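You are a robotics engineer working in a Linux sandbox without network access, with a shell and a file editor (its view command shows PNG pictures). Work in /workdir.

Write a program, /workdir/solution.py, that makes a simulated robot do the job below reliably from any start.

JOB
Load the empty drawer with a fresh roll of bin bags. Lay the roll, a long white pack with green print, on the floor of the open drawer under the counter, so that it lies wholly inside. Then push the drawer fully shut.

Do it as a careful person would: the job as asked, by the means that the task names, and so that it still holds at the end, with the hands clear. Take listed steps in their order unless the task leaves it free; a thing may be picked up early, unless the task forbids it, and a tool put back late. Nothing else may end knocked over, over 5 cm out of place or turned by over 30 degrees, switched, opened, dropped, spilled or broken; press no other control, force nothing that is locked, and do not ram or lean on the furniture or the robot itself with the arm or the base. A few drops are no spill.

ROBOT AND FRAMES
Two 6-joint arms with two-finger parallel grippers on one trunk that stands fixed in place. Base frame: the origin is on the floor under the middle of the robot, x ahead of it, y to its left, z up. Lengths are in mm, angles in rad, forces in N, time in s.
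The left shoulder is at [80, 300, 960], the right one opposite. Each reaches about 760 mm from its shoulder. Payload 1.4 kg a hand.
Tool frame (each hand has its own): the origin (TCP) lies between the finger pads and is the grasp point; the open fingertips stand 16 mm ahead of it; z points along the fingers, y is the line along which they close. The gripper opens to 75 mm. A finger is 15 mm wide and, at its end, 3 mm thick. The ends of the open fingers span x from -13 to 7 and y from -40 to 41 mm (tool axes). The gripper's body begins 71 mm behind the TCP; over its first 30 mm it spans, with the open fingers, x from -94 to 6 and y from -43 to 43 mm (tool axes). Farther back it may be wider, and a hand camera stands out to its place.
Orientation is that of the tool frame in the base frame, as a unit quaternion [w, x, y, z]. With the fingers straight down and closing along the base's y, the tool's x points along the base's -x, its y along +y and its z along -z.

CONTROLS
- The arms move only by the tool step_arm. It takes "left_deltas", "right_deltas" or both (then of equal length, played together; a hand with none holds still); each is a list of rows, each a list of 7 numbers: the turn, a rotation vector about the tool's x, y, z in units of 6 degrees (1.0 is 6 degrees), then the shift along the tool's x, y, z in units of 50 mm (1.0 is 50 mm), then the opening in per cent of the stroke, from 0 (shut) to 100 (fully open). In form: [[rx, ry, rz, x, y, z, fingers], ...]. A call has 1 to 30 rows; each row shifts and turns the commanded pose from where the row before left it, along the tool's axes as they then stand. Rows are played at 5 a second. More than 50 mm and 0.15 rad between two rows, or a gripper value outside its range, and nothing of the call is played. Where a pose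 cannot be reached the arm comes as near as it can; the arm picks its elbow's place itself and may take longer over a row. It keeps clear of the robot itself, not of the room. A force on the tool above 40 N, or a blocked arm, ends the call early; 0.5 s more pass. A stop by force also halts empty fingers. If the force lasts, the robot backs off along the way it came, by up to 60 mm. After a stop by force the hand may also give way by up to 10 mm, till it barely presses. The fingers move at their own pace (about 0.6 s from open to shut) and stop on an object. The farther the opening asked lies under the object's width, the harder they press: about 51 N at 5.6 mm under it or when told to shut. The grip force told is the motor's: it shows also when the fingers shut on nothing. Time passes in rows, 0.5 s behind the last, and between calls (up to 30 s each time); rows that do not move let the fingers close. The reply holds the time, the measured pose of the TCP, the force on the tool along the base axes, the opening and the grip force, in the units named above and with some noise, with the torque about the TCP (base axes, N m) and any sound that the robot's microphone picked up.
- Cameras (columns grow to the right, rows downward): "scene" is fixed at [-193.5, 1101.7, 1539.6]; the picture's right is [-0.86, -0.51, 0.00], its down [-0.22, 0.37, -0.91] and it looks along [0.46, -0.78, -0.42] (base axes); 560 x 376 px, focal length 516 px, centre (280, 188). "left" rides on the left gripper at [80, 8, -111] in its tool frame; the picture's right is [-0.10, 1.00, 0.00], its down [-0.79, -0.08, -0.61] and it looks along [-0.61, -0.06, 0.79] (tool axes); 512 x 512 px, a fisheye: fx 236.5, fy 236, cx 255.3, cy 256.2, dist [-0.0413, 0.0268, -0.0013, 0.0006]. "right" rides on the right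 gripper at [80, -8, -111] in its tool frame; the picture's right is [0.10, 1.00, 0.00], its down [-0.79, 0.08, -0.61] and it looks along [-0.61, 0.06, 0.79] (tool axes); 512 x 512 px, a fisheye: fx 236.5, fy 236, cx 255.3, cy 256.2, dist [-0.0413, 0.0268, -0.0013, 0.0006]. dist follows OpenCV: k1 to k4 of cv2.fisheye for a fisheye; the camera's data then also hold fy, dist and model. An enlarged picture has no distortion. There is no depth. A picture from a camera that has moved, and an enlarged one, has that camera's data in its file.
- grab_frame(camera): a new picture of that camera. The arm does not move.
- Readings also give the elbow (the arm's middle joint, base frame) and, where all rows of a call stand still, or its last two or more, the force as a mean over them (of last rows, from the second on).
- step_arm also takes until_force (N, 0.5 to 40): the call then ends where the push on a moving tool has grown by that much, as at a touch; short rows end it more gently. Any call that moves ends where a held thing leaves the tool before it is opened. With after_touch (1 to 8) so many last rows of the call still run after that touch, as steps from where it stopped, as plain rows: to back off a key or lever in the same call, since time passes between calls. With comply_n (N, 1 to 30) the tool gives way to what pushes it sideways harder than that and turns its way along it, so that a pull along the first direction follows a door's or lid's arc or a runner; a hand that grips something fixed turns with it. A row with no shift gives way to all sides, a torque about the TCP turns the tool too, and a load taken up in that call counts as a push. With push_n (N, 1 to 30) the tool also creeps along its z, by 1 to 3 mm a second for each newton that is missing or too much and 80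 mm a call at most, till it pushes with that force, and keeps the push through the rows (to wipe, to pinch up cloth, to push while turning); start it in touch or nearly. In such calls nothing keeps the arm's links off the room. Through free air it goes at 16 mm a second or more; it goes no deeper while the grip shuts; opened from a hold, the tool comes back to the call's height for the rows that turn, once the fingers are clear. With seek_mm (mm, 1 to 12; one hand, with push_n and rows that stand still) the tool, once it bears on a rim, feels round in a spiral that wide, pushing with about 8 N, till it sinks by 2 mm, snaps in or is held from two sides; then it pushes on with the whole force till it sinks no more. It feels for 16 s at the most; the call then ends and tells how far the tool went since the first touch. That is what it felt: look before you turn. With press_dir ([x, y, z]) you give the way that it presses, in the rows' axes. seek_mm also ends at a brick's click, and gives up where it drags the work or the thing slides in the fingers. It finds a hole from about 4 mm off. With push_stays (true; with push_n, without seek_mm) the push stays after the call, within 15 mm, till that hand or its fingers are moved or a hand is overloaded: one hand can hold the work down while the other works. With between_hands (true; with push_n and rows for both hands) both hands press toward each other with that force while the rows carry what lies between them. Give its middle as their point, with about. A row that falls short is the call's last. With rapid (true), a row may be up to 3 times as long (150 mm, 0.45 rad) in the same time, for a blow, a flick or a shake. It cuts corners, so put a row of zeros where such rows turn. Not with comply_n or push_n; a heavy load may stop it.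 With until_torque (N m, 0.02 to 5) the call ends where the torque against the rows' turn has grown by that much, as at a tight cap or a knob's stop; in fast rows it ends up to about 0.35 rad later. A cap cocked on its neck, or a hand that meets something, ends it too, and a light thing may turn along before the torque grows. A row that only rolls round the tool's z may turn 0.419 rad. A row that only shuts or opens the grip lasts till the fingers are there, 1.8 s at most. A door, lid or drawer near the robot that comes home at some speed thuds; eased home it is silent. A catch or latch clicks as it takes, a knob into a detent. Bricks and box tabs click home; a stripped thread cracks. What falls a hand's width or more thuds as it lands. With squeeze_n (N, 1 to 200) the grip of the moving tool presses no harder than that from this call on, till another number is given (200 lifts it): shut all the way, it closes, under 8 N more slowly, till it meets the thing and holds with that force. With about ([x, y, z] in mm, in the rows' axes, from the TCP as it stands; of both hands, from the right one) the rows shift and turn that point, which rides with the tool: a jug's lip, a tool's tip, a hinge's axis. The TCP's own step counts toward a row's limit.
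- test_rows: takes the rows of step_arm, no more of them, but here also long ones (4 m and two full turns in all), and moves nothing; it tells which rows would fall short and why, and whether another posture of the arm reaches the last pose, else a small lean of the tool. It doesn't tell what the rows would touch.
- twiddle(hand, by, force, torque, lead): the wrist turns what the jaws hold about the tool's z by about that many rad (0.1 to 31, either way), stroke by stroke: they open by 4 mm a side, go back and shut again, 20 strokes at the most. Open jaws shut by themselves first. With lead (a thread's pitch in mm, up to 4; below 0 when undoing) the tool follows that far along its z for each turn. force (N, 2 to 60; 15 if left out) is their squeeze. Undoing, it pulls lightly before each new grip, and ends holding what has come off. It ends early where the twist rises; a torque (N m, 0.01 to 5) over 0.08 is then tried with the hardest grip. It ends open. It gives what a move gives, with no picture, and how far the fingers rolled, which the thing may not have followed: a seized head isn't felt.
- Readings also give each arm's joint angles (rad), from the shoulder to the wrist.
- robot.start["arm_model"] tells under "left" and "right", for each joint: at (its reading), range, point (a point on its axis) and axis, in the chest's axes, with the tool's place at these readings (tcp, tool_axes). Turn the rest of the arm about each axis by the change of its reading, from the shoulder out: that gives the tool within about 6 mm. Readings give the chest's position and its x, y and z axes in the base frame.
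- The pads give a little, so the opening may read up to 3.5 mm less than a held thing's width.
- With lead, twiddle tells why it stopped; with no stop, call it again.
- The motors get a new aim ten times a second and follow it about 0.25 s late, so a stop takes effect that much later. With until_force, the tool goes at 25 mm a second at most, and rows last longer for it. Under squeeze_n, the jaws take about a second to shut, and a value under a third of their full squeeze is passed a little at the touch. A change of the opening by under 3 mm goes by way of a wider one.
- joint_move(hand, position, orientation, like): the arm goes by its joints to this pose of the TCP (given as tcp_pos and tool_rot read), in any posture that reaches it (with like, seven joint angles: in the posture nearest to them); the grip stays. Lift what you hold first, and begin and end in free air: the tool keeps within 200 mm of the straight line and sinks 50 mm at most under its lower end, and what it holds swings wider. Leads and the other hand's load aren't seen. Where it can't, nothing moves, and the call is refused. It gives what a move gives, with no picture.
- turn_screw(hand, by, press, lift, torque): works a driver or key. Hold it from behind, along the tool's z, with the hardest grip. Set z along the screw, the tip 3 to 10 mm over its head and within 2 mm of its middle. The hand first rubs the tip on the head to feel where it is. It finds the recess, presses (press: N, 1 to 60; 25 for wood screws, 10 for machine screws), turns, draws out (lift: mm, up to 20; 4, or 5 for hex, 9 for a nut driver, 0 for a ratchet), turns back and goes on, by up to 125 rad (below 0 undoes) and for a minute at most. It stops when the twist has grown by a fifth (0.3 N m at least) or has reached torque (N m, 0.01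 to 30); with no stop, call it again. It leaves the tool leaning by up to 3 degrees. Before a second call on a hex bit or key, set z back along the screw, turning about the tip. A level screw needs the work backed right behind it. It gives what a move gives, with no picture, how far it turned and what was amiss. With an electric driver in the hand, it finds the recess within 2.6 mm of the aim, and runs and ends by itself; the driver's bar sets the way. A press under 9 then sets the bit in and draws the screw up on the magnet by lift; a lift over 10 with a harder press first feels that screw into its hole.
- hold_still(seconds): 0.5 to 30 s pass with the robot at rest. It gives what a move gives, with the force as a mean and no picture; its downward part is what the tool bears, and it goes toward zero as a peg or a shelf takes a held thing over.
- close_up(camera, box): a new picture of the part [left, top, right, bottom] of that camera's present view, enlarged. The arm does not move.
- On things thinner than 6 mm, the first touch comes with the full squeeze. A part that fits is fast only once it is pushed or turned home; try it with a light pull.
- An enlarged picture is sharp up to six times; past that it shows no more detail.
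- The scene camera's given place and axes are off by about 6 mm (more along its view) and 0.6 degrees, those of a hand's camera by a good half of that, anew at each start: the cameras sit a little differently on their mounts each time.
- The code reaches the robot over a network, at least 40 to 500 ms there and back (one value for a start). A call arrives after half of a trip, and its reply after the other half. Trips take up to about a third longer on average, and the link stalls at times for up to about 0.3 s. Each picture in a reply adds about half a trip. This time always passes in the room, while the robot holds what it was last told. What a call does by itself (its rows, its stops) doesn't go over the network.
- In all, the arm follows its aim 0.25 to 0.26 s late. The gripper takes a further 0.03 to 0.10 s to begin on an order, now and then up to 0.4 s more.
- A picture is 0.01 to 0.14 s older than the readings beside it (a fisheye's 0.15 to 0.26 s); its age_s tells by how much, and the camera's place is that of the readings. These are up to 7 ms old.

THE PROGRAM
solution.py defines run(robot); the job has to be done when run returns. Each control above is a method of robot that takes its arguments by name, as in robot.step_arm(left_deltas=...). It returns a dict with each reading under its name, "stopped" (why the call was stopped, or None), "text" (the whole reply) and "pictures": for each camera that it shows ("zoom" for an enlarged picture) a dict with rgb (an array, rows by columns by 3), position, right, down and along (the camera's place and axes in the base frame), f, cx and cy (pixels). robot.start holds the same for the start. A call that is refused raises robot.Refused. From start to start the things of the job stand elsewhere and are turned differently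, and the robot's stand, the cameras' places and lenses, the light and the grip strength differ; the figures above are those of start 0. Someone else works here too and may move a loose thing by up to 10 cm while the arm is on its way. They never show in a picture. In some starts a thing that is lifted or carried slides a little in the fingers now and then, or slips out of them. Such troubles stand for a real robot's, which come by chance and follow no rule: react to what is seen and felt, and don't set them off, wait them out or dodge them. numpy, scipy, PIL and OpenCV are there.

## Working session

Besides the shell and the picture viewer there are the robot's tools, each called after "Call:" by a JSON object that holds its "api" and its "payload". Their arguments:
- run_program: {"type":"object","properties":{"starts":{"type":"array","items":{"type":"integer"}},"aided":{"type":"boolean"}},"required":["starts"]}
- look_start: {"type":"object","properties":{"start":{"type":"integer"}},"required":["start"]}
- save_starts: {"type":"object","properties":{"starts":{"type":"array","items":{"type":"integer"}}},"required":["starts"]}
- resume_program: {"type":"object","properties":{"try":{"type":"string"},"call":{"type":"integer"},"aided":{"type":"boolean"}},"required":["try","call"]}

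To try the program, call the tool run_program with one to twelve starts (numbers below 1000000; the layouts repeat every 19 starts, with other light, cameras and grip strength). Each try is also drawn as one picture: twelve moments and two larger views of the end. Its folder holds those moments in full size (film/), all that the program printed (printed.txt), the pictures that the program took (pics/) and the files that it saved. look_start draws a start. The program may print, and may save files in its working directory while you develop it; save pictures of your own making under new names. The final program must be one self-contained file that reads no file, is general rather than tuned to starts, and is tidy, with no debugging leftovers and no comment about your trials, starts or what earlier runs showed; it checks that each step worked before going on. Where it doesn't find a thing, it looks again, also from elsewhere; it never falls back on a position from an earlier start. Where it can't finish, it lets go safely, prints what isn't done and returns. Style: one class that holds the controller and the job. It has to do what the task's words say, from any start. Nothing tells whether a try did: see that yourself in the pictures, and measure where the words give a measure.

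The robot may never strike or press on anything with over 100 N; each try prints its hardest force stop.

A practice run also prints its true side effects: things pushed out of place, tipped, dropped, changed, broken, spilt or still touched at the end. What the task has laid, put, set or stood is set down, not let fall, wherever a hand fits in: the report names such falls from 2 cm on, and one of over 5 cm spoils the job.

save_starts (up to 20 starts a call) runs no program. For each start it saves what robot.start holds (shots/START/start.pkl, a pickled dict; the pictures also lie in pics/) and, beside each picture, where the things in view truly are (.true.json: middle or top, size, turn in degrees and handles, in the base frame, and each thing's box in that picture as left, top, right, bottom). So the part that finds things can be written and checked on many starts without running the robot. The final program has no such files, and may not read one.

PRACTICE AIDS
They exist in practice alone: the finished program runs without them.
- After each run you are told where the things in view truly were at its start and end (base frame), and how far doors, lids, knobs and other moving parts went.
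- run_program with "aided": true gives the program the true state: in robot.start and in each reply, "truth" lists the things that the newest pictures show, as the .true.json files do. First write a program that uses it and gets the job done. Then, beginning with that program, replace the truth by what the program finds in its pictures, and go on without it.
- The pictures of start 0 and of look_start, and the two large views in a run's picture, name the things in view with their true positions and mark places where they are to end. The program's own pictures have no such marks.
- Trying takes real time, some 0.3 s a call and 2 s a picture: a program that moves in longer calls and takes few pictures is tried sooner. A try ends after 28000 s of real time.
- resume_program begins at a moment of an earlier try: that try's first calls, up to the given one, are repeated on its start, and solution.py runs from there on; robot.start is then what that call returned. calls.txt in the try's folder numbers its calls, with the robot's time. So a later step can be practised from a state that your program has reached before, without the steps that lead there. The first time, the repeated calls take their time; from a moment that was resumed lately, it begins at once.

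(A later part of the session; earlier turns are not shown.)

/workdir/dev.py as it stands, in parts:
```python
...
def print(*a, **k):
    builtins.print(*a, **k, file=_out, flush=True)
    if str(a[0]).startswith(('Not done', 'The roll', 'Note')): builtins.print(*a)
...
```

Call:
{"api": "run_program", "payload": {"starts": [500004,500005,500006,500007,500008,500009,500010,500011,500012,500013]}}

```text
start 500004: the program ran to its end; ended at 105 s after 44 calls; force stops 0; side effects: none; picture: runs/014_start500004/film.png
truly, at the start (base frame, mm): roll of trash bags middle [572.0, 267.0, 937.0], turned 137.0 degrees; dish cupboard drawer inside top [648.0, 169.0, 768.0], turned -45.0 degrees; dish cupboard drawer middle [602.0, 122.0, 786.0], slid to 280.0 (shut 0.0, open 475.0); gas range front right knob middle [347.0, 413.0, 856.0], turned to 0.0 degrees (shut 0.0, open 160.0); gas range back right knob middle [276.0, 484.0, 856.0], turned to 0.0 degrees (shut 0.0, open 160.0); front right burner cap middle [395.0, 595.0, 935.0], turned -45.0 degrees; gas range oven dial middle [135.0, 625.0, 856.0], turned to 0.0 degrees (shut 0.0, open 230.0); serving spoon middle [627.0, 462.0, 921.0], turned 45.0 degrees; wooden spoon middle [698.0, 419.0, 918.0], turned 43.0 degrees
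truly, at the end (base frame, mm): dish cupboard drawer middle [800.0, 320.0, 786.0], slid to -0.0 (shut 0.0, open 475.0); gas range front right knob middle [347.0, 413.0, 856.0], turned to 0.0 degrees (shut 0.0, open 160.0); wooden spoon middle [698.0, 419.0, 918.0], turned 43.0 degrees; trivet middle [797.0, 235.0, 919.0], turned -45.0 degrees; serving spoon middle [627.0, 462.0, 921.0], turned 45.0 degrees; lid middle [818.0, 45.0, 1004.0], turned -45.0 degrees; front right burner cap middle [395.0, 595.0, 935.0], turned -45.0 degrees; gas range back right knob middle [276.0, 484.0, 856.0], turned to 0.0 degrees (shut 0.0, open 160.0)
truly, parts that move: dish cupboard drawer slides from 0 (shut) to 475 (open) mm: 280 at the start, -0 to 280 on the way, -0 at the end; gas range front right knob turns from 0 (shut) to 160 (open) degrees: 0 at the start, 0 to 0 on the way, 0 at the end; gas range back right knob turns from 0 (shut) to 160 (open) degrees: 0 at the start, 0 to 0 on the way, 0 at the end; gas range oven dial turns from 0 (shut) to 230 (open) degrees: 0 at the start, 0 to 0 on the way, 0 at the end; dish cupboard door turns from 0 (shut) to 94 (open) degrees: 0 at the start, 0 to 0 on the way, 0 at the end
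The roll lies in the drawer, and the drawer is shut.

start 500005: the program ran to its end; ended at 116 s after 49 calls; force stops 0; side effects: none; picture: runs/014_start500005/film.png
truly, at the start (base frame, mm): roll of trash bags middle [500.0, 354.0, 937.0], turned -45.0 degrees; dish cupboard drawer inside top [613.0, 204.0, 768.0], turned -45.0 degrees; dish cupboard drawer middle [566.0, 158.0, 786.0], slid to 280.0 (shut 0.0, open 475.0); gas range back right knob middle [241.0, 519.0, 856.0], turned to 0.0 degrees (shut 0.0, open 160.0); gas range front right knob middle [311.0, 449.0, 856.0], turned to 0.0 degrees (shut 0.0, open 160.0); front right burner cap middle [359.0, 631.0, 935.0], turned -45.0 degrees; gas range oven dial middle [99.0, 661.0, 856.0], turned to 0.0 degrees (shut 0.0, open 230.0); right range grate middle [441.0, 766.0, 934.0], turned -45.0 degrees; serving spoon middle [561.0, 528.0, 921.0], turned 45.0 degrees; wooden spoon middle [631.0, 486.0, 918.0], turned 43.0 degrees
truly, at the end (base frame, mm): dish cupboard drawer middle [764.0, 356.0, 786.0], slid to -0.0 (shut 0.0, open 475.0); gas range front right knob middle [311.0, 449.0, 856.0], turned to 0.0 degrees (shut 0.0, open 160.0); trivet middle [730.0, 302.0, 919.0], turned -45.0 degrees; lid middle [752.0, 111.0, 1004.0], turned -45.0 degrees; cumin jar middle [752.0, 111.0, 960.0], turned -45.0 degrees; wooden spoon middle [631.0, 486.0, 918.0], turned 43.0 degrees; gas range back right knob middle [241.0, 519.0, 856.0], turned to 0.0 degrees (shut 0.0, open 160.0); serving spoon middle [561.0, 528.0, 921.0], turned 45.0 degrees; front right burner cap middle [359.0, 631.0, 935.0], turned -45.0 degrees
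truly, parts that move: dish cupboard drawer slides from 0 (shut) to 475 (open) mm: 280 at the start, -0 to 280 on the way, -0 at the end; gas range back right knob turns from 0 (shut) to 160 (open) degrees: 0 at the start, 0 to 0 on the way, 0 at the end; gas range front right knob turns from 0 (shut) to 160 (open) degrees: 0 at the start, 0 to 0 on the way, 0 at the end; gas range oven dial turns from 0 (shut) to 230 (open) degrees: 0 at the start, 0 to 0 on the way, 0 at the end; dish cupboard door turns from 0 (shut) to 94 (open) degrees: 0 at the start, 0 to 0 on the way, 0 at the end
The roll lies in the drawer, and the drawer is shut.

start 500006: the program ran to its end; ended at 110 s after 39 calls; force stops 0; side effects: none; picture: runs/014_start500006/film.png
truly, at the start (base frame, mm): roll of trash bags middle [564.0, 573.0, 937.0], turned -45.0 degrees; dish cupboard drawer inside top [648.0, 452.0, 768.0], turned -45.0 degrees; dish cupboard drawer middle [602.0, 405.0, 786.0], slid to 280.0 (shut 0.0, open 475.0); gas range front right knob middle [347.0, 696.0, 856.0], turned to 0.0 degrees (shut 0.0, open 160.0)
truly, at the end (base frame, mm): dish cupboard drawer middle [800.0, 603.0, 786.0], slid to 0.0 (shut 0.0, open 475.0); lid middle [815.0, 330.0, 1004.0], turned -45.0 degrees; cumin jar middle [815.0, 330.0, 960.0], turned -45.0 degrees; trivet middle [794.0, 521.0, 919.0], turned -45.0 degrees
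truly, parts that move: dish cupboard drawer slides from 0 (shut) to 475 (open) mm: 280 at the start, 0 to 280 on the way, 0 at the end; gas range front right knob turns from 0 (shut) to 160 (open) degrees: 0 at the start, 0 to 0 on the way, 0 at the end; gas range back right knob turns from 0 (shut) to 160 (open) degrees: 0 at the start, 0 to 0 on the way, 0 at the end; dish cupboard door turns from 0 (shut) to 94 (open) degrees: 0 at the start, 0 to 0 on the way, 0 at the end
The roll lies in the drawer, and the drawer is shut.

start 500007: the program ran to its end; ended at 105 s after 42 calls; force stops 0; side effects: none; picture: runs/014_start500007/film.png
truly, at the start (base frame, mm): roll of trash bags middle [556.0, 277.0, 937.0], turned -41.0 degrees; dish cupboard drawer inside top [648.0, 169.0, 768.0], turned -45.0 degrees; dish cupboard drawer middle [602.0, 123.0, 786.0], slid to 280.0 (shut 0.0, open 475.0); gas range back right knob middle [276.0, 484.0, 856.0], turned to 0.0 degrees (shut 0.0, open 160.0); front right burner cap middle [394.0, 596.0, 935.0], turned -45.0 degrees; gas range front right knob middle [347.0, 413.0, 856.0], turned to 0.0 degrees (shut 0.0, open 160.0); gas range oven dial middle [134.0, 625.0, 856.0], turned to 0.0 degrees (shut 0.0, open 230.0); right range grate middle [476.0, 731.0, 934.0], turned -45.0 degrees; frying pan middle [36.0, 954.0, 998.0], turned -45.0 degrees
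truly, at the end (base frame, mm): dish cupboard drawer middle [800.0, 321.0, 786.0], slid to -0.0 (shut 0.0, open 475.0); gas range front right knob middle [347.0, 413.0, 856.0], turned to 0.0 degrees (shut 0.0, open 160.0); serving spoon middle [681.0, 408.0, 921.0], turned 45.0 degrees; wooden spoon middle [751.0, 366.0, 918.0], turned 43.0 degrees; front right burner cap middle [394.0, 596.0, 935.0], turned -45.0 degrees; gas range back right knob middle [276.0, 484.0, 856.0], turned to 0.0 degrees (shut 0.0, open 160.0)
truly, parts that move: dish cupboard drawer slides from 0 (shut) to 475 (open) mm: 280 at the start, -0 to 280 on the way, -0 at the end; gas range back right knob turns from 0 (shut) to 160 (open) degrees: 0 at the start, 0 to 0 on the way, 0 at the end; gas range front right knob turns from 0 (shut) to 160 (open) degrees: 0 at the start, 0 to 0 on the way, 0 at the end; gas range oven dial turns from 0 (shut) to 230 (open) degrees: 0 at the start, 0 to 0 on the way, 0 at the end; dish cupboard door turns from 0 (shut) to 94 (open) degrees: 0 at the start, 0 to 0 on the way, 0 at the end
The roll lies in the drawer, and the drawer is shut.

start 500008: the program ran to its end; ended at 122 s after 50 calls; force stops 0; side effects: none; picture: runs/014_start500008/film.png
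truly, at the start (base frame, mm): roll of trash bags middle [563.0, 574.0, 937.0], turned -45.0 degrees; dish cupboard drawer inside top [648.0, 452.0, 768.0], turned -45.0 degrees; dish cupboard drawer middle [602.0, 405.0, 786.0], slid to 280.0 (shut 0.0, open 475.0); gas range front right knob middle [347.0, 696.0, 856.0], turned to 0.0 degrees (shut 0.0, open 160.0)
truly, at the end (base frame, mm): dish cupboard drawer middle [800.0, 603.0, 786.0], slid to 0.0 (shut 0.0, open 475.0); lid middle [815.0, 331.0, 1004.0], turned -45.0 degrees; cumin jar middle [815.0, 331.0, 960.0], turned -45.0 degrees; trivet middle [793.0, 522.0, 919.0], turned -45.0 degrees
truly, parts that move: dish cupboard drawer slides from 0 (shut) to 475 (open) mm: 280 at the start, 0 to 280 on the way, 0 at the end; gas range front right knob turns from 0 (shut) to 160 (open) degrees: 0 at the start, 0 to 0 on the way, 0 at the end; gas range back right knob turns from 0 (shut) to 160 (open) degrees: 0 at the start, 0 to 0 on the way, 0 at the end; dish cupboard door turns from 0 (shut) to 94 (open) degrees: 0 at the start, 0 to 0 on the way, 0 at the end
The roll lies in the drawer, and the drawer is shut.

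start 500009: the program ran to its end; ended at 184 s after 71 calls; force stops 0; side effects: none; picture: runs/014_start500009/film.png
truly, at the start (base frame, mm): roll of trash bags middle [454.0, 400.0, 937.0], turned -45.0 degrees; dish cupboard drawer inside top [578.0, 240.0, 768.0], turned -45.0 degrees; dish cupboard drawer middle [531.0, 193.0, 786.0], slid to 280.0 (shut 0.0, open 475.0); gas range back right knob middle [205.0, 555.0, 856.0], turned to 0.0 degrees (shut 0.0, open 160.0); gas range front right knob middle [276.0, 484.0, 856.0], turned to 0.0 degrees (shut 0.0, open 160.0); front right burner cap middle [324.0, 666.0, 935.0], turned -45.0 degrees; gas range oven dial middle [64.0, 696.0, 856.0], turned to 0.0 degrees (shut 0.0, open 230.0); right range grate middle [406.0, 801.0, 934.0], turned -45.0 degrees; serving spoon middle [515.0, 574.0, 921.0], turned 45.0 degrees; wooden spoon middle [585.0, 532.0, 918.0], turned 43.0 degrees
truly, at the end (base frame, mm): dish cupboard drawer middle [729.0, 391.0, 786.0], slid to 0.0 (shut 0.0, open 475.0); gas range front right knob middle [276.0, 484.0, 856.0], turned to 0.0 degrees (shut 0.0, open 160.0); trivet middle [684.0, 348.0, 919.0], turned -45.0 degrees; lid middle [706.0, 157.0, 1004.0], turned -45.0 degrees; cumin jar middle [706.0, 157.0, 960.0], turned -45.0 degrees; gas range back right knob middle [205.0, 555.0, 856.0], turned to 0.0 degrees (shut 0.0, open 160.0); wooden spoon middle [595.0, 541.0, 918.0], turned 43.0 degrees; serving spoon middle [515.0, 574.0, 921.0], turned 45.0 degrees; front right burner cap middle [324.0, 666.0, 935.0], turned -45.0 degrees
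truly, parts that move: dish cupboard drawer slides from 0 (shut) to 475 (open) mm: 280 at the start, 0 to 280 on the way, 0 at the end; gas range back right knob turns from 0 (shut) to 160 (open) degrees: 0 at the start, 0 to 0 on the way, 0 at the end; gas range front right knob turns from 0 (shut) to 160 (open) degrees: 0 at the start, 0 to 0 on the way, 0 at the end; gas range oven dial turns from 0 (shut) to 230 (open) degrees: 0 at the start, 0 to 0 on the way, 0 at the end; dish cupboard door turns from 0 (shut) to 94 (open) degrees: 0 at the start, 0 to 0 on the way, 0 at the end
The roll lies in the drawer, and the drawer is shut.

start 500010: the program ran to its end; ended at 108 s after 43 calls; force stops 0; side effects: none; picture: runs/014_start500010/film.png
truly, at the start (base frame, mm): roll of trash bags middle [540.0, 287.0, 937.0], turned -39.0 degrees; dish cupboard drawer inside top [578.0, 240.0, 768.0], turned -45.0 degrees; dish cupboard drawer middle [531.0, 193.0, 786.0], slid to 280.0 (shut 0.0, open 475.0); gas range front right knob middle [276.0, 484.0, 856.0], turned to 0.0 degrees (shut 0.0, open 160.0); gas range back right knob middle [205.0, 555.0, 856.0], turned to 0.0 degrees (shut 0.0, open 160.0); front right burner cap middle [324.0, 666.0, 935.0], turned -45.0 degrees; serving spoon middle [604.0, 485.0, 921.0], turned 45.0 degrees; wooden spoon middle [675.0, 443.0, 918.0], turned 43.0 degrees
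truly, at the end (base frame, mm): dish cupboard drawer middle [729.0, 391.0, 786.0], slid to -0.0 (shut 0.0, open 475.0); serving spoon middle [604.0, 485.0, 921.0], turned 45.0 degrees; wooden spoon middle [675.0, 443.0, 918.0], turned 43.0 degrees; front right burner cap middle [324.0, 666.0, 935.0], turned -45.0 degrees; trivet middle [774.0, 259.0, 919.0], turned -45.0 degrees
truly, parts that move: dish cupboard drawer slides from 0 (shut) to 475 (open) mm: 280 at the start, -0 to 280 on the way, -0 at the end; gas range front right knob turns from 0 (shut) to 160 (open) degrees: 0 at the start, 0 to 0 on the way, 0 at the end; gas range back right knob turns from 0 (shut) to 160 (open) degrees: 0 at the start, 0 to 0 on the way, 0 at the end; dish cupboard door turns from 0 (shut) to 94 (open) degrees: 0 at the start, 0 to 0 on the way, 0 at the end
The roll lies in the drawer, and the drawer is shut.

start 500011: the program ran to its end; ended at 112 s after 44 calls; force stops 0; side effects: none; picture: runs/014_start500011/film.png
truly, at the start (base frame, mm): roll of trash bags middle [476.0, 378.0, 937.0], turned -45.0 degrees; dish cupboard drawer inside top [578.0, 240.0, 768.0], turned -45.0 degrees; dish cupboard drawer middle [531.0, 193.0, 786.0], slid to 280.0 (shut 0.0, open 475.0); gas range back right knob middle [205.0, 555.0, 856.0], turned to 0.0 degrees (shut 0.0, open 160.0); gas range front right knob middle [276.0, 484.0, 856.0], turned to 0.0 degrees (shut 0.0, open 160.0); front right burner cap middle [324.0, 666.0, 935.0], turned -45.0 degrees; gas range oven dial middle [64.0, 696.0, 856.0], turned to 0.0 degrees (shut 0.0, open 230.0); right range grate middle [406.0, 801.0, 934.0], turned -45.0 degrees; serving spoon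 middle [537.0, 552.0, 921.0], turned 45.0 degrees; wooden spoon middle [607.0, 510.0, 918.0], turned 43.0 degrees
truly, at the end (base frame, mm): dish cupboard drawer middle [729.0, 391.0, 786.0], slid to -0.0 (shut 0.0, open 475.0); trivet middle [706.0, 326.0, 919.0], turned -45.0 degrees; wooden spoon middle [607.0, 510.0, 918.0], turned 43.0 degrees; lid middle [728.0, 135.0, 1004.0], turned -45.0 degrees; serving spoon middle [537.0, 552.0, 921.0], turned 45.0 degrees; cumin jar middle [728.0, 135.0, 960.0], turned -45.0 degrees; front right burner cap middle [324.0, 666.0, 935.0], turned -45.0 degrees
truly, parts that move: dish cupboard drawer slides from 0 (shut) to 475 (open) mm: 280 at the start, -0 to 280 on the way, -0 at the end; gas range back right knob turns from 0 (shut) to 160 (open) degrees: 0 at the start, 0 to 0 on the way, 0 at the end; gas range front right knob turns from 0 (shut) to 160 (open) degrees: 0 at the start, 0 to 0 on the way, 0 at the end; gas range oven dial turns from 0 (shut) to 230 (open) degrees: 0 at the start, 0 to 0 on the way, 0 at the end; dish cupboard door turns from 0 (shut) to 94 (open) degrees: 0 at the start, 0 to 0 on the way, 0 at the end
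The roll lies in the drawer, and the drawer is shut.

start 500012: the program ran to its end; ended at 96 s after 34 calls; force stops 0; side effects: none; picture: runs/014_start500012/film.png
truly, at the start (base frame, mm): roll of trash bags middle [566.0, 274.0, 937.0], turned -46.0 degrees; dish cupboard drawer inside top [613.0, 204.0, 768.0], turned -45.0 degrees; dish cupboard drawer middle [566.0, 158.0, 786.0], slid to 280.0 (shut 0.0, open 475.0); gas range front right knob middle [311.0, 449.0, 856.0], turned to 0.0 degrees (shut 0.0, open 160.0); gas range back right knob middle [241.0, 519.0, 856.0], turned to 0.0 degrees (shut 0.0, open 160.0); front right burner cap middle [359.0, 631.0, 935.0], turned -45.0 degrees; serving spoon middle [594.0, 495.0, 921.0], turned 45.0 degrees; wooden spoon middle [665.0, 453.0, 918.0], turned 43.0 degrees
truly, at the end (base frame, mm): dish cupboard drawer inside top [811.0, 402.0, 768.0], turned -45.0 degrees; dish cupboard drawer middle [764.0, 356.0, 786.0], slid to -0.0 (shut 0.0, open 475.0); gas range front right knob middle [311.0, 449.0, 856.0], turned to 0.0 degrees (shut 0.0, open 160.0); trivet middle [764.0, 269.0, 919.0], turned -45.0 degrees; wooden spoon middle [665.0, 453.0, 918.0], turned 43.0 degrees; serving spoon middle [594.0, 495.0, 921.0], turned 45.0 degrees; lid middle [785.0, 78.0, 1004.0], turned -45.0 degrees; front right burner cap middle [359.0, 631.0, 935.0], turned -45.0 degrees; cumin jar middle [785.0, 78.0, 960.0], turned -45.0 degrees
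truly, parts that move: dish cupboard drawer slides from 0 (shut) to 475 (open) mm: 280 at the start, -0 to 280 on the way, -0 at the end; gas range front right knob turns from 0 (shut) to 160 (open) degrees: 0 at the start, 0 to 0 on the way, 0 at the end; gas range back right knob turns from 0 (shut) to 160 (open) degrees: 0 at the start, 0 to 0 on the way, 0 at the end; dish cupboard door turns from 0 (shut) to 94 (open) degrees: 0 at the start, 0 to 0 on the way, 0 at the end
The roll lies in the drawer, and the drawer is shut.

start 500013: the program ran to its end; ended at 90 s after 34 calls; force stops 0; side effects: none; picture: runs/014_start500013/film.png
truly, at the start (base frame, mm): roll of trash bags middle [618.0, 270.0, 937.0], turned 142.0 degrees; dish cupboard drawer inside top [648.0, 240.0, 768.0], turned -45.0 degrees; dish cupboard drawer middle [602.0, 193.0, 786.0], slid to 280.0 (shut 0.0, open 475.0); gas range front right knob middle [347.0, 484.0, 856.0], turned to 0.0 degrees (shut 0.0, open 160.0); gas range back right knob middle [276.0, 555.0, 856.0], turned to 0.0 degrees (shut 0.0, open 160.0); front right burner cap middle [395.0, 666.0, 935.0], turned -45.0 degrees; serving spoon middle [672.0, 530.0, 921.0], turned 45.0 degrees; wooden spoon middle [742.0, 488.0, 918.0], turned 43.0 degrees; trivet middle [841.0, 304.0, 919.0], turned -45.0 degrees
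truly, at the end (base frame, mm): dish cupboard drawer inside top [846.0, 438.0, 768.0], turned -45.0 degrees; dish cupboard drawer middle [800.0, 391.0, 786.0], slid to -0.0 (shut 0.0, open 475.0); gas range front right knob middle [347.0, 484.0, 856.0], turned to 0.0 degrees (shut 0.0, open 160.0); gas range back right knob middle [276.0, 555.0, 856.0], turned to 0.0 degrees (shut 0.0, open 160.0); front right burner cap middle [395.0, 666.0, 935.0], turned -45.0 degrees; wooden spoon middle [742.0, 488.0, 918.0], turned 43.0 degrees; serving spoon middle [672.0, 530.0, 921.0], turned 45.0 degrees; trivet middle [841.0, 304.0, 919.0], turned -45.0 degrees
truly, parts that move: dish cupboard drawer slides from 0 (shut) to 475 (open) mm: 280 at the start, -0 to 280 on the way, -0 at the end; gas range front right knob turns from 0 (shut) to 160 (open) degrees: 0 at the start, 0 to 0 on the way, 0 at the end; gas range back right knob turns from 0 (shut) to 160 (open) degrees: 0 at the start, 0 to 0 on the way, 0 at the end; dish cupboard door turns from 0 (shut) to 94 (open) degrees: 0 at the start, 0 to 0 on the way, 0 at the end
The roll lies in the drawer, and the drawer is shut.
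```

```bash
cd /workdir && cat runs/014_start500009/calls.txt | cut -c1-170 | head -80; ls runs/014_start500009 runs/014_start500009/pics | tr '\n' ' '
```

```text
1 1.0 s step_arm
2 5.6 s step_arm
3 6.8 s hold_still
4 6.9 s grab_frame
5 10.1 s hold_still
6 10.3 s grab_frame
7 17.6 s step_arm
8 18.8 s hold_still
9 19.0 s grab_frame
10 21.9 s step_arm
11 24.4 s step_arm
12 26.0 s step_arm
13 27.2 s hold_still
14 27.4 s grab_frame
15 30.7 s step_arm
16 33.6 s step_arm
17 35.3 s step_arm
18 36.5 s hold_still
19 36.7 s grab_frame
20 41.1 s step_arm
21 42.3 s hold_still
22 42.5 s grab_frame
23 45.8 s step_arm
24 48.4 s step_arm
25 50.0 s step_arm
26 51.2 s hold_still
27 51.3 s grab_frame
28 54.5 s step_arm
29 56.8 s step_arm
30 58.9 s step_arm
31 60.7 s step_arm
32 61.9 s hold_still
33 62.1 s grab_frame
34 68.4 s step_arm
35 69.5 s hold_still
36 69.8 s grab_frame
37 72.9 s step_arm
38 75.4 s step_arm
39 77.1 s step_arm
40 78.2 s hold_still
41 78.5 s grab_frame
42 82.3 s step_arm
43 84.6 s step_arm
44 86.5 s step_arm
45 89.7 s step_arm
46 92.6 s step_arm
47 95.2 s step_arm
48 97.0 s step_arm
49 98.7 s step_arm
50 100.4 s step_arm
51 101.6 s hold_still
52 101.9 s grab_frame
53 111.2 s step_arm
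54 113.3 s step_arm
55 115.8 s step_arm
56 117.0 s hold_still
57 117.2 s grab_frame
58 128.1 s step_arm
59 130.0 s step_arm
60 131.2 s hold_still
61 131.3 s grab_frame
62 138.1 s step_arm
63 140.2 s step_arm
64 142.6 s step_arm
65 143.7 s hold_still
66 143.9 s grab_frame
67 150.2 s step_arm
68 151.9 s step_arm
69 174.5 s step_arm
70 179.6 s step_arm
71 183.4 s step_arm
runs/014_start500009: calls.txt film film.png pics printed.txt solution.py  runs/014_start500009/pics: 000_left.json 000_left.png 000_right.json 000_right.png 000_scene.json 000_scene.png 005_left.json 005_left.png 007_left.json 007_left.png 011_left.json 011_left.png 017_left.json 017_left.png 024_left.json 024_left.png 028_left.json 028_left.png 034_left.json 034_left.png 042_left.json 042_left.png 046_left.json 046_left.png 052_left.json 052_left.png 067_left.json 067_left.png 073_left.json 073_left.png 079_left.json 079_left.png 085_left.json 085_left.png 
```

View /workdir/runs/014_start500009/film.png

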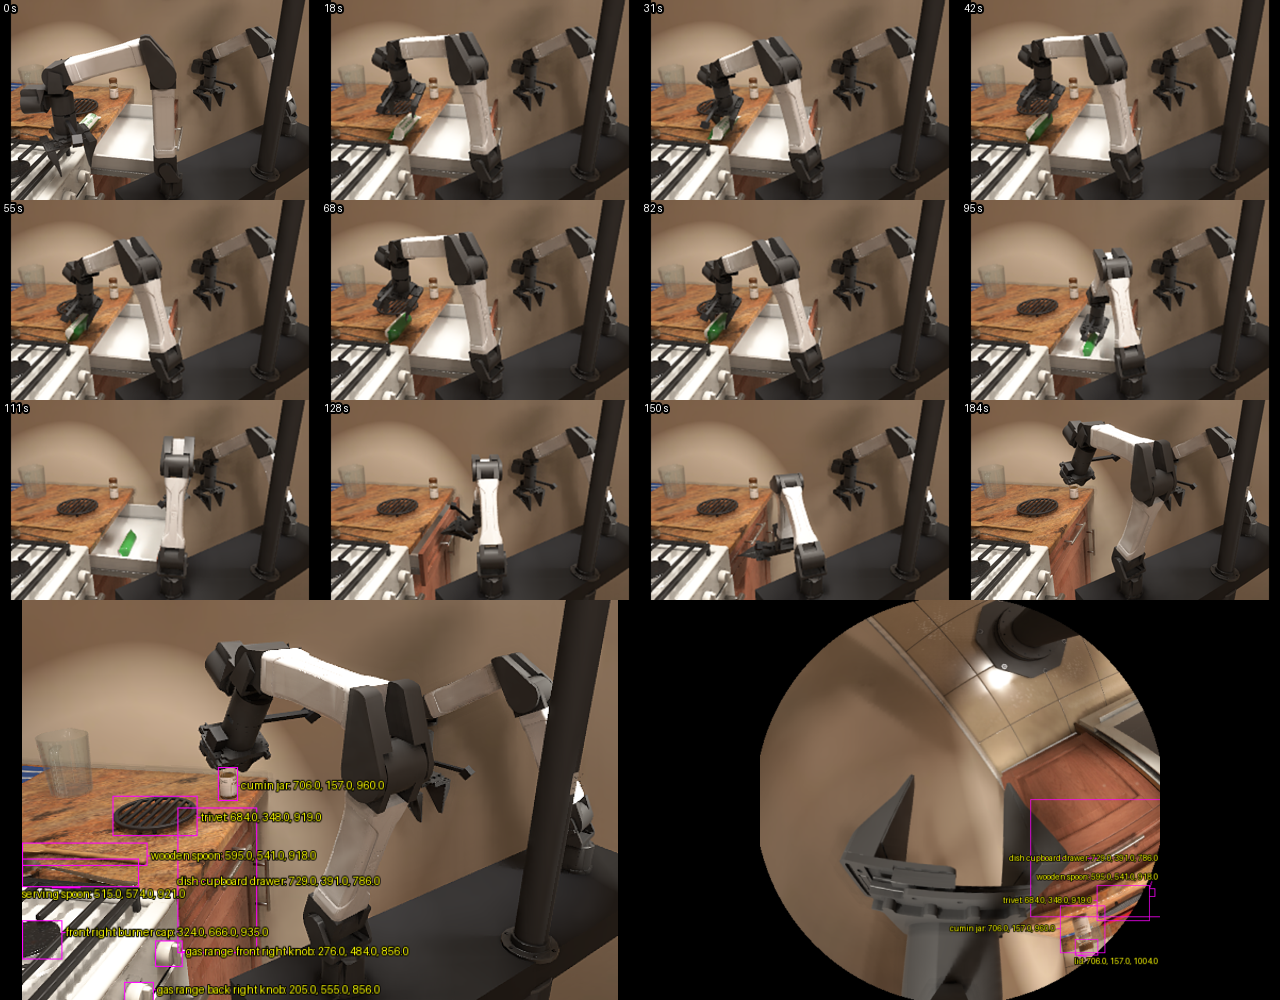

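```bash
cd /workdir && python3 - <<'EOF'
import cv2,numpy as np
d='runs/014_start500009/pics/'
ims=[]
for n in ('011','017','024','028','034','042','046','052'):
    im=cv2.resize(cv2.imread(d+n+'_left.png'),(400,400));cv2.putText(im,n,(5,25),0,0.9,(0,255,255),2);ims.append(im)
cv2.imwrite('my/v.png',np.vstack([np.hstack(ims[:4]),np.hstack(ims[4:])]))
EOF
cat runs/014_start500009/pics/034_left.json | head -c 600
```

```text
{"position": [382.0, 482.6, 1016.9], "right": [0.7152, 0.6543, 0.2455], "down": [0.2278, -0.5504, 0.8032], "along": [0.6607, -0.5185, -0.5427], "f": 236.5, "cx": 255.3, "cy": 256.2, "fy": 236.0, "dist": [-0.0413, 0.0268, -0.0013, 0.0006], "model": "fisheye", "age_s": 0.224}
```

View /workdir/my/v.png

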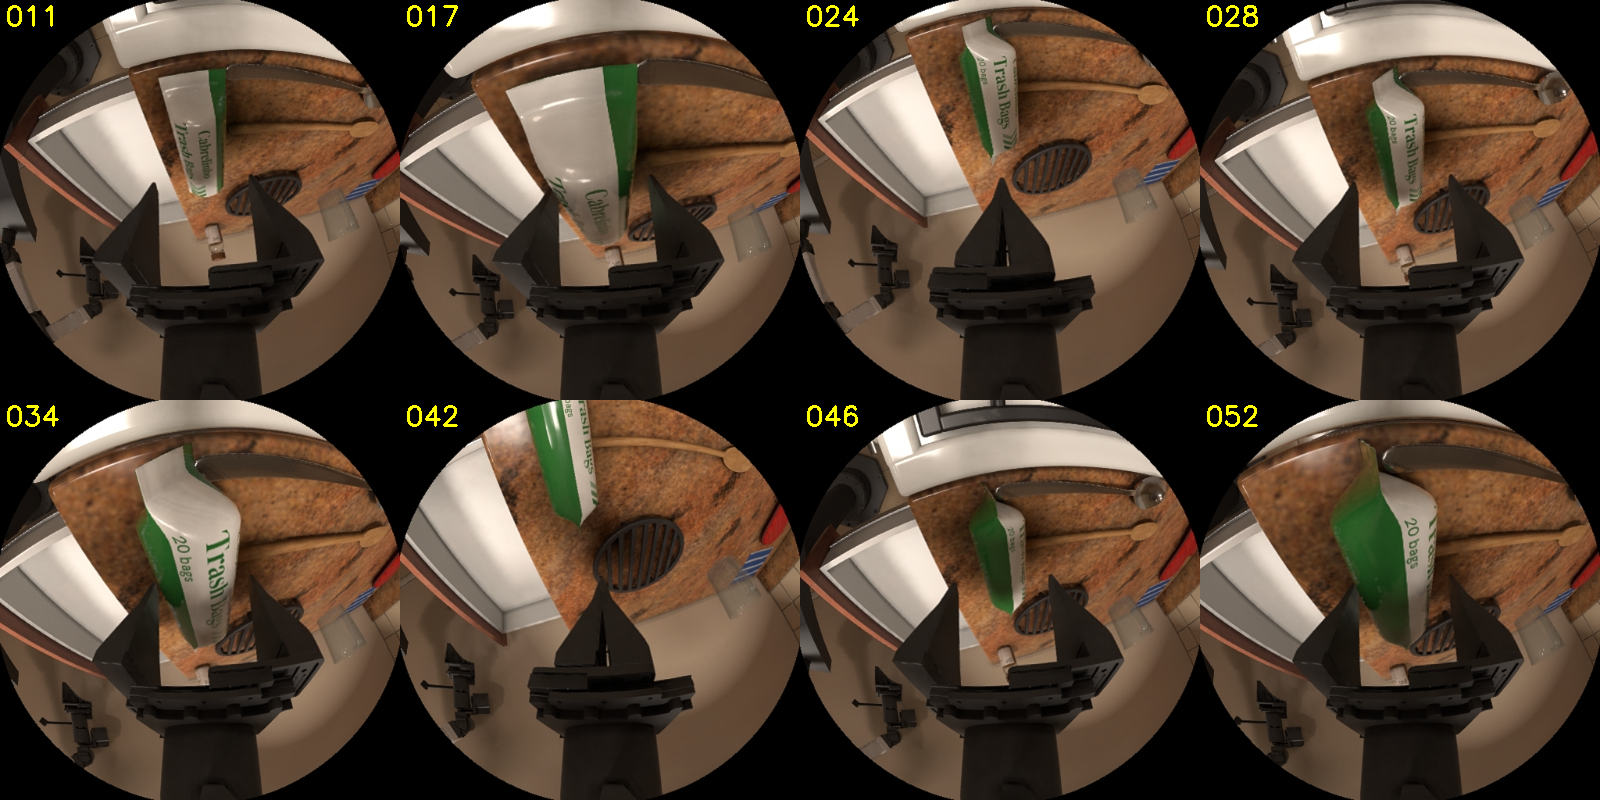

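```bash
cd /workdir && cat > solution.py <<'EOF'
def run(robot):
    s = robot.start
    print([l for l in s["text"].split("\n") if not l.startswith(("right", "chest", "left_elbow", "left_joint", "left_wrist"))][:9])
    print([(t["centre"], t["yaw"], t["tilt"]) for t in s.get("truth", []) if "roll" in t["name"] or "wooden" in t["name"]])
EOF
```

```text
(no output)
```

Call:
{"api": "resume_program", "payload": {"try": "014_start500009", "call": 15, "aided": true}}

```text
start 500009: the program ran to its end; ended at 31 s after 0 calls; force stops 0; side effects: bin bag roll is still touched; picture: runs/015_start500009/film.png
truly, at the start (base frame, mm): roll of trash bags middle [454.0, 400.0, 937.0], turned -45.0 degrees; dish cupboard drawer inside top [578.0, 240.0, 768.0], turned -45.0 degrees; dish cupboard drawer middle [531.0, 193.0, 786.0], slid to 280.0 (shut 0.0, open 475.0); gas range back right knob middle [205.0, 555.0, 856.0], turned to 0.0 degrees (shut 0.0, open 160.0); gas range front right knob middle [276.0, 484.0, 856.0], turned to 0.0 degrees (shut 0.0, open 160.0); front right burner cap middle [324.0, 666.0, 935.0], turned -45.0 degrees; gas range oven dial middle [64.0, 696.0, 856.0], turned to 0.0 degrees (shut 0.0, open 230.0); right range grate middle [406.0, 801.0, 934.0], turned -45.0 degrees; serving spoon middle [515.0, 574.0, 921.0], turned 45.0 degrees; wooden spoon middle [585.0, 532.0, 918.0], turned 43.0 degrees
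truly, at the end (base frame, mm): roll of trash bags middle [455.0, 402.0, 937.0], turned -45.0 degrees; dish cupboard drawer inside top [578.0, 240.0, 768.0], turned -45.0 degrees; dish cupboard drawer middle [531.0, 193.0, 786.0], slid to 280.0 (shut 0.0, open 475.0); wooden spoon middle [585.0, 532.0, 918.0], turned 43.0 degrees; gas range front right knob middle [276.0, 484.0, 856.0], turned to 0.0 degrees (shut 0.0, open 160.0); serving spoon middle [515.0, 574.0, 921.0], turned 45.0 degrees; trivet middle [684.0, 348.0, 919.0], turned -45.0 degrees; front right burner cap middle [324.0, 666.0, 935.0], turned -45.0 degrees; gas range back right knob middle [205.0, 555.0, 856.0], turned to 0.0 degrees (shut 0.0, open 160.0); cumin jar middle [706.0, 157.0, 960.0], turned -45.0 degrees; lid middle [706.0, 157.0, 1004.0], turned -45.0 degrees; right range grate middle [406.0, 801.0, 934.0], turned -45.0 degrees
truly, parts that move: dish cupboard drawer slides from 0 (shut) to 475 (open) mm: 280 at the start, 280 to 280 on the way, 280 at the end; gas range back right knob turns from 0 (shut) to 160 (open) degrees: 0 at the start, 0 to 0 on the way, 0 at the end; gas range front right knob turns from 0 (shut) to 160 (open) degrees: 0 at the start, 0 to 0 on the way, 0 at the end; gas range oven dial turns from 0 (shut) to 230 (open) degrees: 0 at the start, 0 to 0 on the way, 0 at the end
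['time: 30.6', 'left_tcp_pos: [454.5, 401.5, 934.3]', 'left_tool_rot: [0.226, 0.367, 0.901, -0.045]', 'left_contact_force: [-0.2, 0.7, 2.2]', 'left_mean force: [-0.33, 0.72, 1.51]', 'left_finger_gap: 49.6', 'left_finger_force: 55.2', "left joints allow a turn about the tool's z of: [1.047, -3.142]"]
[([455.0, 402.0, 937.0], -45.0, 2), ([585.0, 532.0, 918.0], 43.0, 0)]
```

Call:
{"api": "resume_program", "payload": {"try": "014_start500009", "call": 16, "aided": true}}

```text
start 500009: the program ran to its end; ended at 33 s after 0 calls; force stops 0; side effects: none; picture: runs/016_start500009/film.png
truly, at the start (base frame, mm): roll of trash bags middle [454.0, 400.0, 937.0], turned -45.0 degrees; dish cupboard drawer inside top [578.0, 240.0, 768.0], turned -45.0 degrees; dish cupboard drawer middle [531.0, 193.0, 786.0], slid to 280.0 (shut 0.0, open 475.0); gas range back right knob middle [205.0, 555.0, 856.0], turned to 0.0 degrees (shut 0.0, open 160.0); gas range front right knob middle [276.0, 484.0, 856.0], turned to 0.0 degrees (shut 0.0, open 160.0); front right burner cap middle [324.0, 666.0, 935.0], turned -45.0 degrees; gas range oven dial middle [64.0, 696.0, 856.0], turned to 0.0 degrees (shut 0.0, open 230.0); right range grate middle [406.0, 801.0, 934.0], turned -45.0 degrees; serving spoon middle [515.0, 574.0, 921.0], turned 45.0 degrees; wooden spoon middle [585.0, 532.0, 918.0], turned 43.0 degrees
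truly, at the end (base frame, mm): roll of trash bags middle [456.0, 405.0, 937.0], turned -46.0 degrees; dish cupboard drawer inside top [578.0, 240.0, 768.0], turned -45.0 degrees; dish cupboard drawer middle [531.0, 193.0, 786.0], slid to 280.0 (shut 0.0, open 475.0); wooden spoon middle [585.0, 532.0, 918.0], turned 43.0 degrees; gas range front right knob middle [276.0, 484.0, 856.0], turned to 0.0 degrees (shut 0.0, open 160.0); serving spoon middle [515.0, 574.0, 921.0], turned 45.0 degrees; trivet middle [684.0, 348.0, 919.0], turned -45.0 degrees; front right burner cap middle [324.0, 666.0, 935.0], turned -45.0 degrees; gas range back right knob middle [205.0, 555.0, 856.0], turned to 0.0 degrees (shut 0.0, open 160.0); lid middle [706.0, 157.0, 1004.0], turned -45.0 degrees; cumin jar middle [706.0, 157.0, 960.0], turned -45.0 degrees; right range grate middle [406.0, 801.0, 934.0], turned -45.0 degrees
truly, parts that move: dish cupboard drawer slides from 0 (shut) to 475 (open) mm: 280 at the start, 280 to 280 on the way, 280 at the end; gas range back right knob turns from 0 (shut) to 160 (open) degrees: 0 at the start, 0 to 0 on the way, 0 at the end; gas range front right knob turns from 0 (shut) to 160 (open) degrees: 0 at the start, 0 to 0 on the way, 0 at the end; gas range oven dial turns from 0 (shut) to 230 (open) degrees: 0 at the start, 0 to 0 on the way, 0 at the end
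['time: 33.0', 'left_tcp_pos: [452.9, 399.8, 974.5]', 'left_tool_rot: [0.227, 0.366, 0.901, -0.05]', 'left_contact_force: [0.5, -0.3, -0.3]', 'left_finger_gap: 26.9', 'left_finger_force: 0.2', "left joints allow a turn about the tool's z of: [0.873, -3.142]"]
[([455.0, 404.0, 937.0], -46.0, 1), ([585.0, 532.0, 918.0], 43.0, 0)]
```

Call:
{"api": "resume_program", "payload": {"try": "014_start500009", "call": 29, "aided": true}}

```text
start 500009: the program ran to its end; ended at 56 s after 0 calls; force stops 0; side effects: bin bag roll is still touched; picture: runs/017_start500009/film.png
truly, at the start (base frame, mm): roll of trash bags middle [454.0, 400.0, 937.0], turned -45.0 degrees; dish cupboard drawer inside top [578.0, 240.0, 768.0], turned -45.0 degrees; dish cupboard drawer middle [531.0, 193.0, 786.0], slid to 280.0 (shut 0.0, open 475.0); gas range back right knob middle [205.0, 555.0, 856.0], turned to 0.0 degrees (shut 0.0, open 160.0); gas range front right knob middle [276.0, 484.0, 856.0], turned to 0.0 degrees (shut 0.0, open 160.0); front right burner cap middle [324.0, 666.0, 935.0], turned -45.0 degrees; gas range oven dial middle [64.0, 696.0, 856.0], turned to 0.0 degrees (shut 0.0, open 230.0); right range grate middle [406.0, 801.0, 934.0], turned -45.0 degrees; serving spoon middle [515.0, 574.0, 921.0], turned 45.0 degrees; wooden spoon middle [585.0, 532.0, 918.0], turned 43.0 degrees
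truly, at the end (base frame, mm): roll of trash bags middle [458.0, 410.0, 965.0], turned -44.0 degrees; dish cupboard drawer inside top [578.0, 240.0, 768.0], turned -45.0 degrees; dish cupboard drawer middle [531.0, 193.0, 786.0], slid to 280.0 (shut 0.0, open 475.0); wooden spoon middle [585.0, 532.0, 918.0], turned 43.0 degrees; serving spoon middle [515.0, 574.0, 921.0], turned 45.0 degrees; gas range front right knob middle [276.0, 484.0, 856.0], turned to 0.0 degrees (shut 0.0, open 160.0); trivet middle [684.0, 348.0, 919.0], turned -45.0 degrees; front right burner cap middle [324.0, 666.0, 935.0], turned -45.0 degrees; gas range back right knob middle [205.0, 555.0, 856.0], turned to 0.0 degrees (shut 0.0, open 160.0); cumin jar middle [706.0, 157.0, 960.0], turned -45.0 degrees; lid middle [706.0, 157.0, 1004.0], turned -45.0 degrees; right range grate middle [406.0, 801.0, 934.0], turned -45.0 degrees
truly, parts that move: dish cupboard drawer slides from 0 (shut) to 475 (open) mm: 280 at the start, 280 to 280 on the way, 280 at the end; gas range back right knob turns from 0 (shut) to 160 (open) degrees: 0 at the start, 0 to 0 on the way, 0 at the end; gas range front right knob turns from 0 (shut) to 160 (open) degrees: 0 at the start, 0 to 0 on the way, 0 at the end; gas range oven dial turns from 0 (shut) to 230 (open) degrees: 0 at the start, 0 to 0 on the way, 0 at the end
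['time: 55.8', 'left_tcp_pos: [458.8, 409.5, 960.9]', 'left_tool_rot: [0.169, 0.366, 0.915, 0.018]', 'left_contact_force: [-6.8, -2.1, -5.8]', 'left_finger_gap: 49.6', 'left_finger_force: 54.4', "left joints allow a turn about the tool's z of: [1.047, -3.142]"]
[([458.0, 410.0, 965.0], -44.0, 8), ([585.0, 532.0, 918.0], 43.0, 0)]
```

Call:
{"api": "resume_program", "payload": {"try": "014_start500009", "call": 30, "aided": true}}

```text
start 500009: the program ran to its end; ended at 58 s after 0 calls; force stops 0; side effects: bin bag roll is still touched; picture: runs/018_start500009/film.png
truly, at the start (base frame, mm): roll of trash bags middle [454.0, 400.0, 937.0], turned -45.0 degrees; dish cupboard drawer inside top [578.0, 240.0, 768.0], turned -45.0 degrees; dish cupboard drawer middle [531.0, 193.0, 786.0], slid to 280.0 (shut 0.0, open 475.0); gas range back right knob middle [205.0, 555.0, 856.0], turned to 0.0 degrees (shut 0.0, open 160.0); gas range front right knob middle [276.0, 484.0, 856.0], turned to 0.0 degrees (shut 0.0, open 160.0); front right burner cap middle [324.0, 666.0, 935.0], turned -45.0 degrees; gas range oven dial middle [64.0, 696.0, 856.0], turned to 0.0 degrees (shut 0.0, open 230.0); right range grate middle [406.0, 801.0, 934.0], turned -45.0 degrees; serving spoon middle [515.0, 574.0, 921.0], turned 45.0 degrees; wooden spoon middle [585.0, 532.0, 918.0], turned 43.0 degrees
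truly, at the end (base frame, mm): roll of trash bags middle [516.0, 356.0, 968.0], turned -44.0 degrees; dish cupboard drawer inside top [578.0, 240.0, 768.0], turned -45.0 degrees; dish cupboard drawer middle [531.0, 193.0, 786.0], slid to 280.0 (shut 0.0, open 475.0); trivet middle [684.0, 348.0, 919.0], turned -45.0 degrees; wooden spoon middle [585.0, 532.0, 918.0], turned 43.0 degrees; serving spoon middle [515.0, 574.0, 921.0], turned 45.0 degrees; cumin jar middle [706.0, 157.0, 960.0], turned -45.0 degrees; lid middle [706.0, 157.0, 1004.0], turned -45.0 degrees; gas range front right knob middle [276.0, 484.0, 856.0], turned to 0.0 degrees (shut 0.0, open 160.0); front right burner cap middle [324.0, 666.0, 935.0], turned -45.0 degrees; gas range back right knob middle [205.0, 555.0, 856.0], turned to 0.0 degrees (shut 0.0, open 160.0)
truly, parts that move: dish cupboard drawer slides from 0 (shut) to 475 (open) mm: 280 at the start, 280 to 280 on the way, 280 at the end; gas range back right knob turns from 0 (shut) to 160 (open) degrees: 0 at the start, 0 to 0 on the way, 0 at the end; gas range front right knob turns from 0 (shut) to 160 (open) degrees: 0 at the start, 0 to 0 on the way, 0 at the end; gas range oven dial turns from 0 (shut) to 230 (open) degrees: 0 at the start, 0 to 0 on the way, 0 at the end
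['time: 57.7', 'left_tcp_pos: [516.6, 355.0, 963.9]', 'left_tool_rot: [0.175, 0.368, 0.913, 0.018]', 'left_contact_force: [-6.8, -0.3, -4.4]', 'left_finger_gap: 49.6', 'left_finger_force: 54.4', "left joints allow a turn about the tool's z of: [1.222, -2.967]"]
[([516.0, 356.0, 968.0], -44.0, 7), ([585.0, 532.0, 918.0], 43.0, 0)]
```

```bash
cd /workdir && cp job.py solution.py && md5sum solution.py
```

```text
b9fcac482c9deb974a4bc2111536886f  solution.py
```

```bash
cd /workdir && cat > t28.py <<'EOF'
import cv2,numpy as np,glob,sys,re
tiles=[]
for d in sorted(glob.glob('runs/'+sys.argv[1]+'_start*')):
    calls=[l.split()[-1] for l in open(d+'/calls.txt')]
    pics=sorted(glob.glob(d+'/pics/*_left.png'))[1:]
    run=0;k=0;runs=[]
    for c in calls:
        if c=='step_arm': run+=1
        if c=='grab_frame': runs.append(run);run=0
    k=max(i for i,r in enumerate(runs) if r>=8)
    print(d[5:],runs)
    a=cv2.resize(cv2.imread(pics[k]),(250,250))
    b=cv2.imread(sorted(glob.glob(d+'/film/*.png'))[-1]);b=cv2.resize(b,(400,250))[:,50:330]
    t=np.hstack([a,b]);cv2.putText(t,d.split('start')[1],(3,18),0,0.6,(0,255,255),2);tiles.append(t)
while len(tiles)%3: tiles.append(0*tiles[0])
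cv2.imwrite('my/v.png',np.vstack([np.hstack(tiles[i:i+3]) for i in range(0,len(tiles),3)]))
EOF
python3 t28.py 014; md5sum solution.py
```

```text
014_start500004 [2, 0, 1, 3, 9, 3, 2, 3]
014_start500005 [2, 0, 1, 0, 1, 3, 9, 3, 2, 3]
014_start500006 [2, 0, 1, 0, 1, 3, 8, 3]
014_start500007 [2, 0, 1, 3, 9, 3, 2, 1]
014_start500008 [2, 0, 1, 3, 6, 1, 3, 8, 3]
014_start500009 [2, 0, 1, 3, 3, 1, 3, 4, 1, 3, 9, 3, 2, 3]
014_start500010 [2, 0, 1, 3, 8, 3, 2, 3]
014_start500011 [2, 0, 1, 3, 9, 3, 2, 3]
014_start500012 [2, 0, 1, 3, 8, 3]
014_start500013 [2, 0, 1, 3, 8, 3]
b9fcac482c9deb974a4bc2111536886f  solution.py
```

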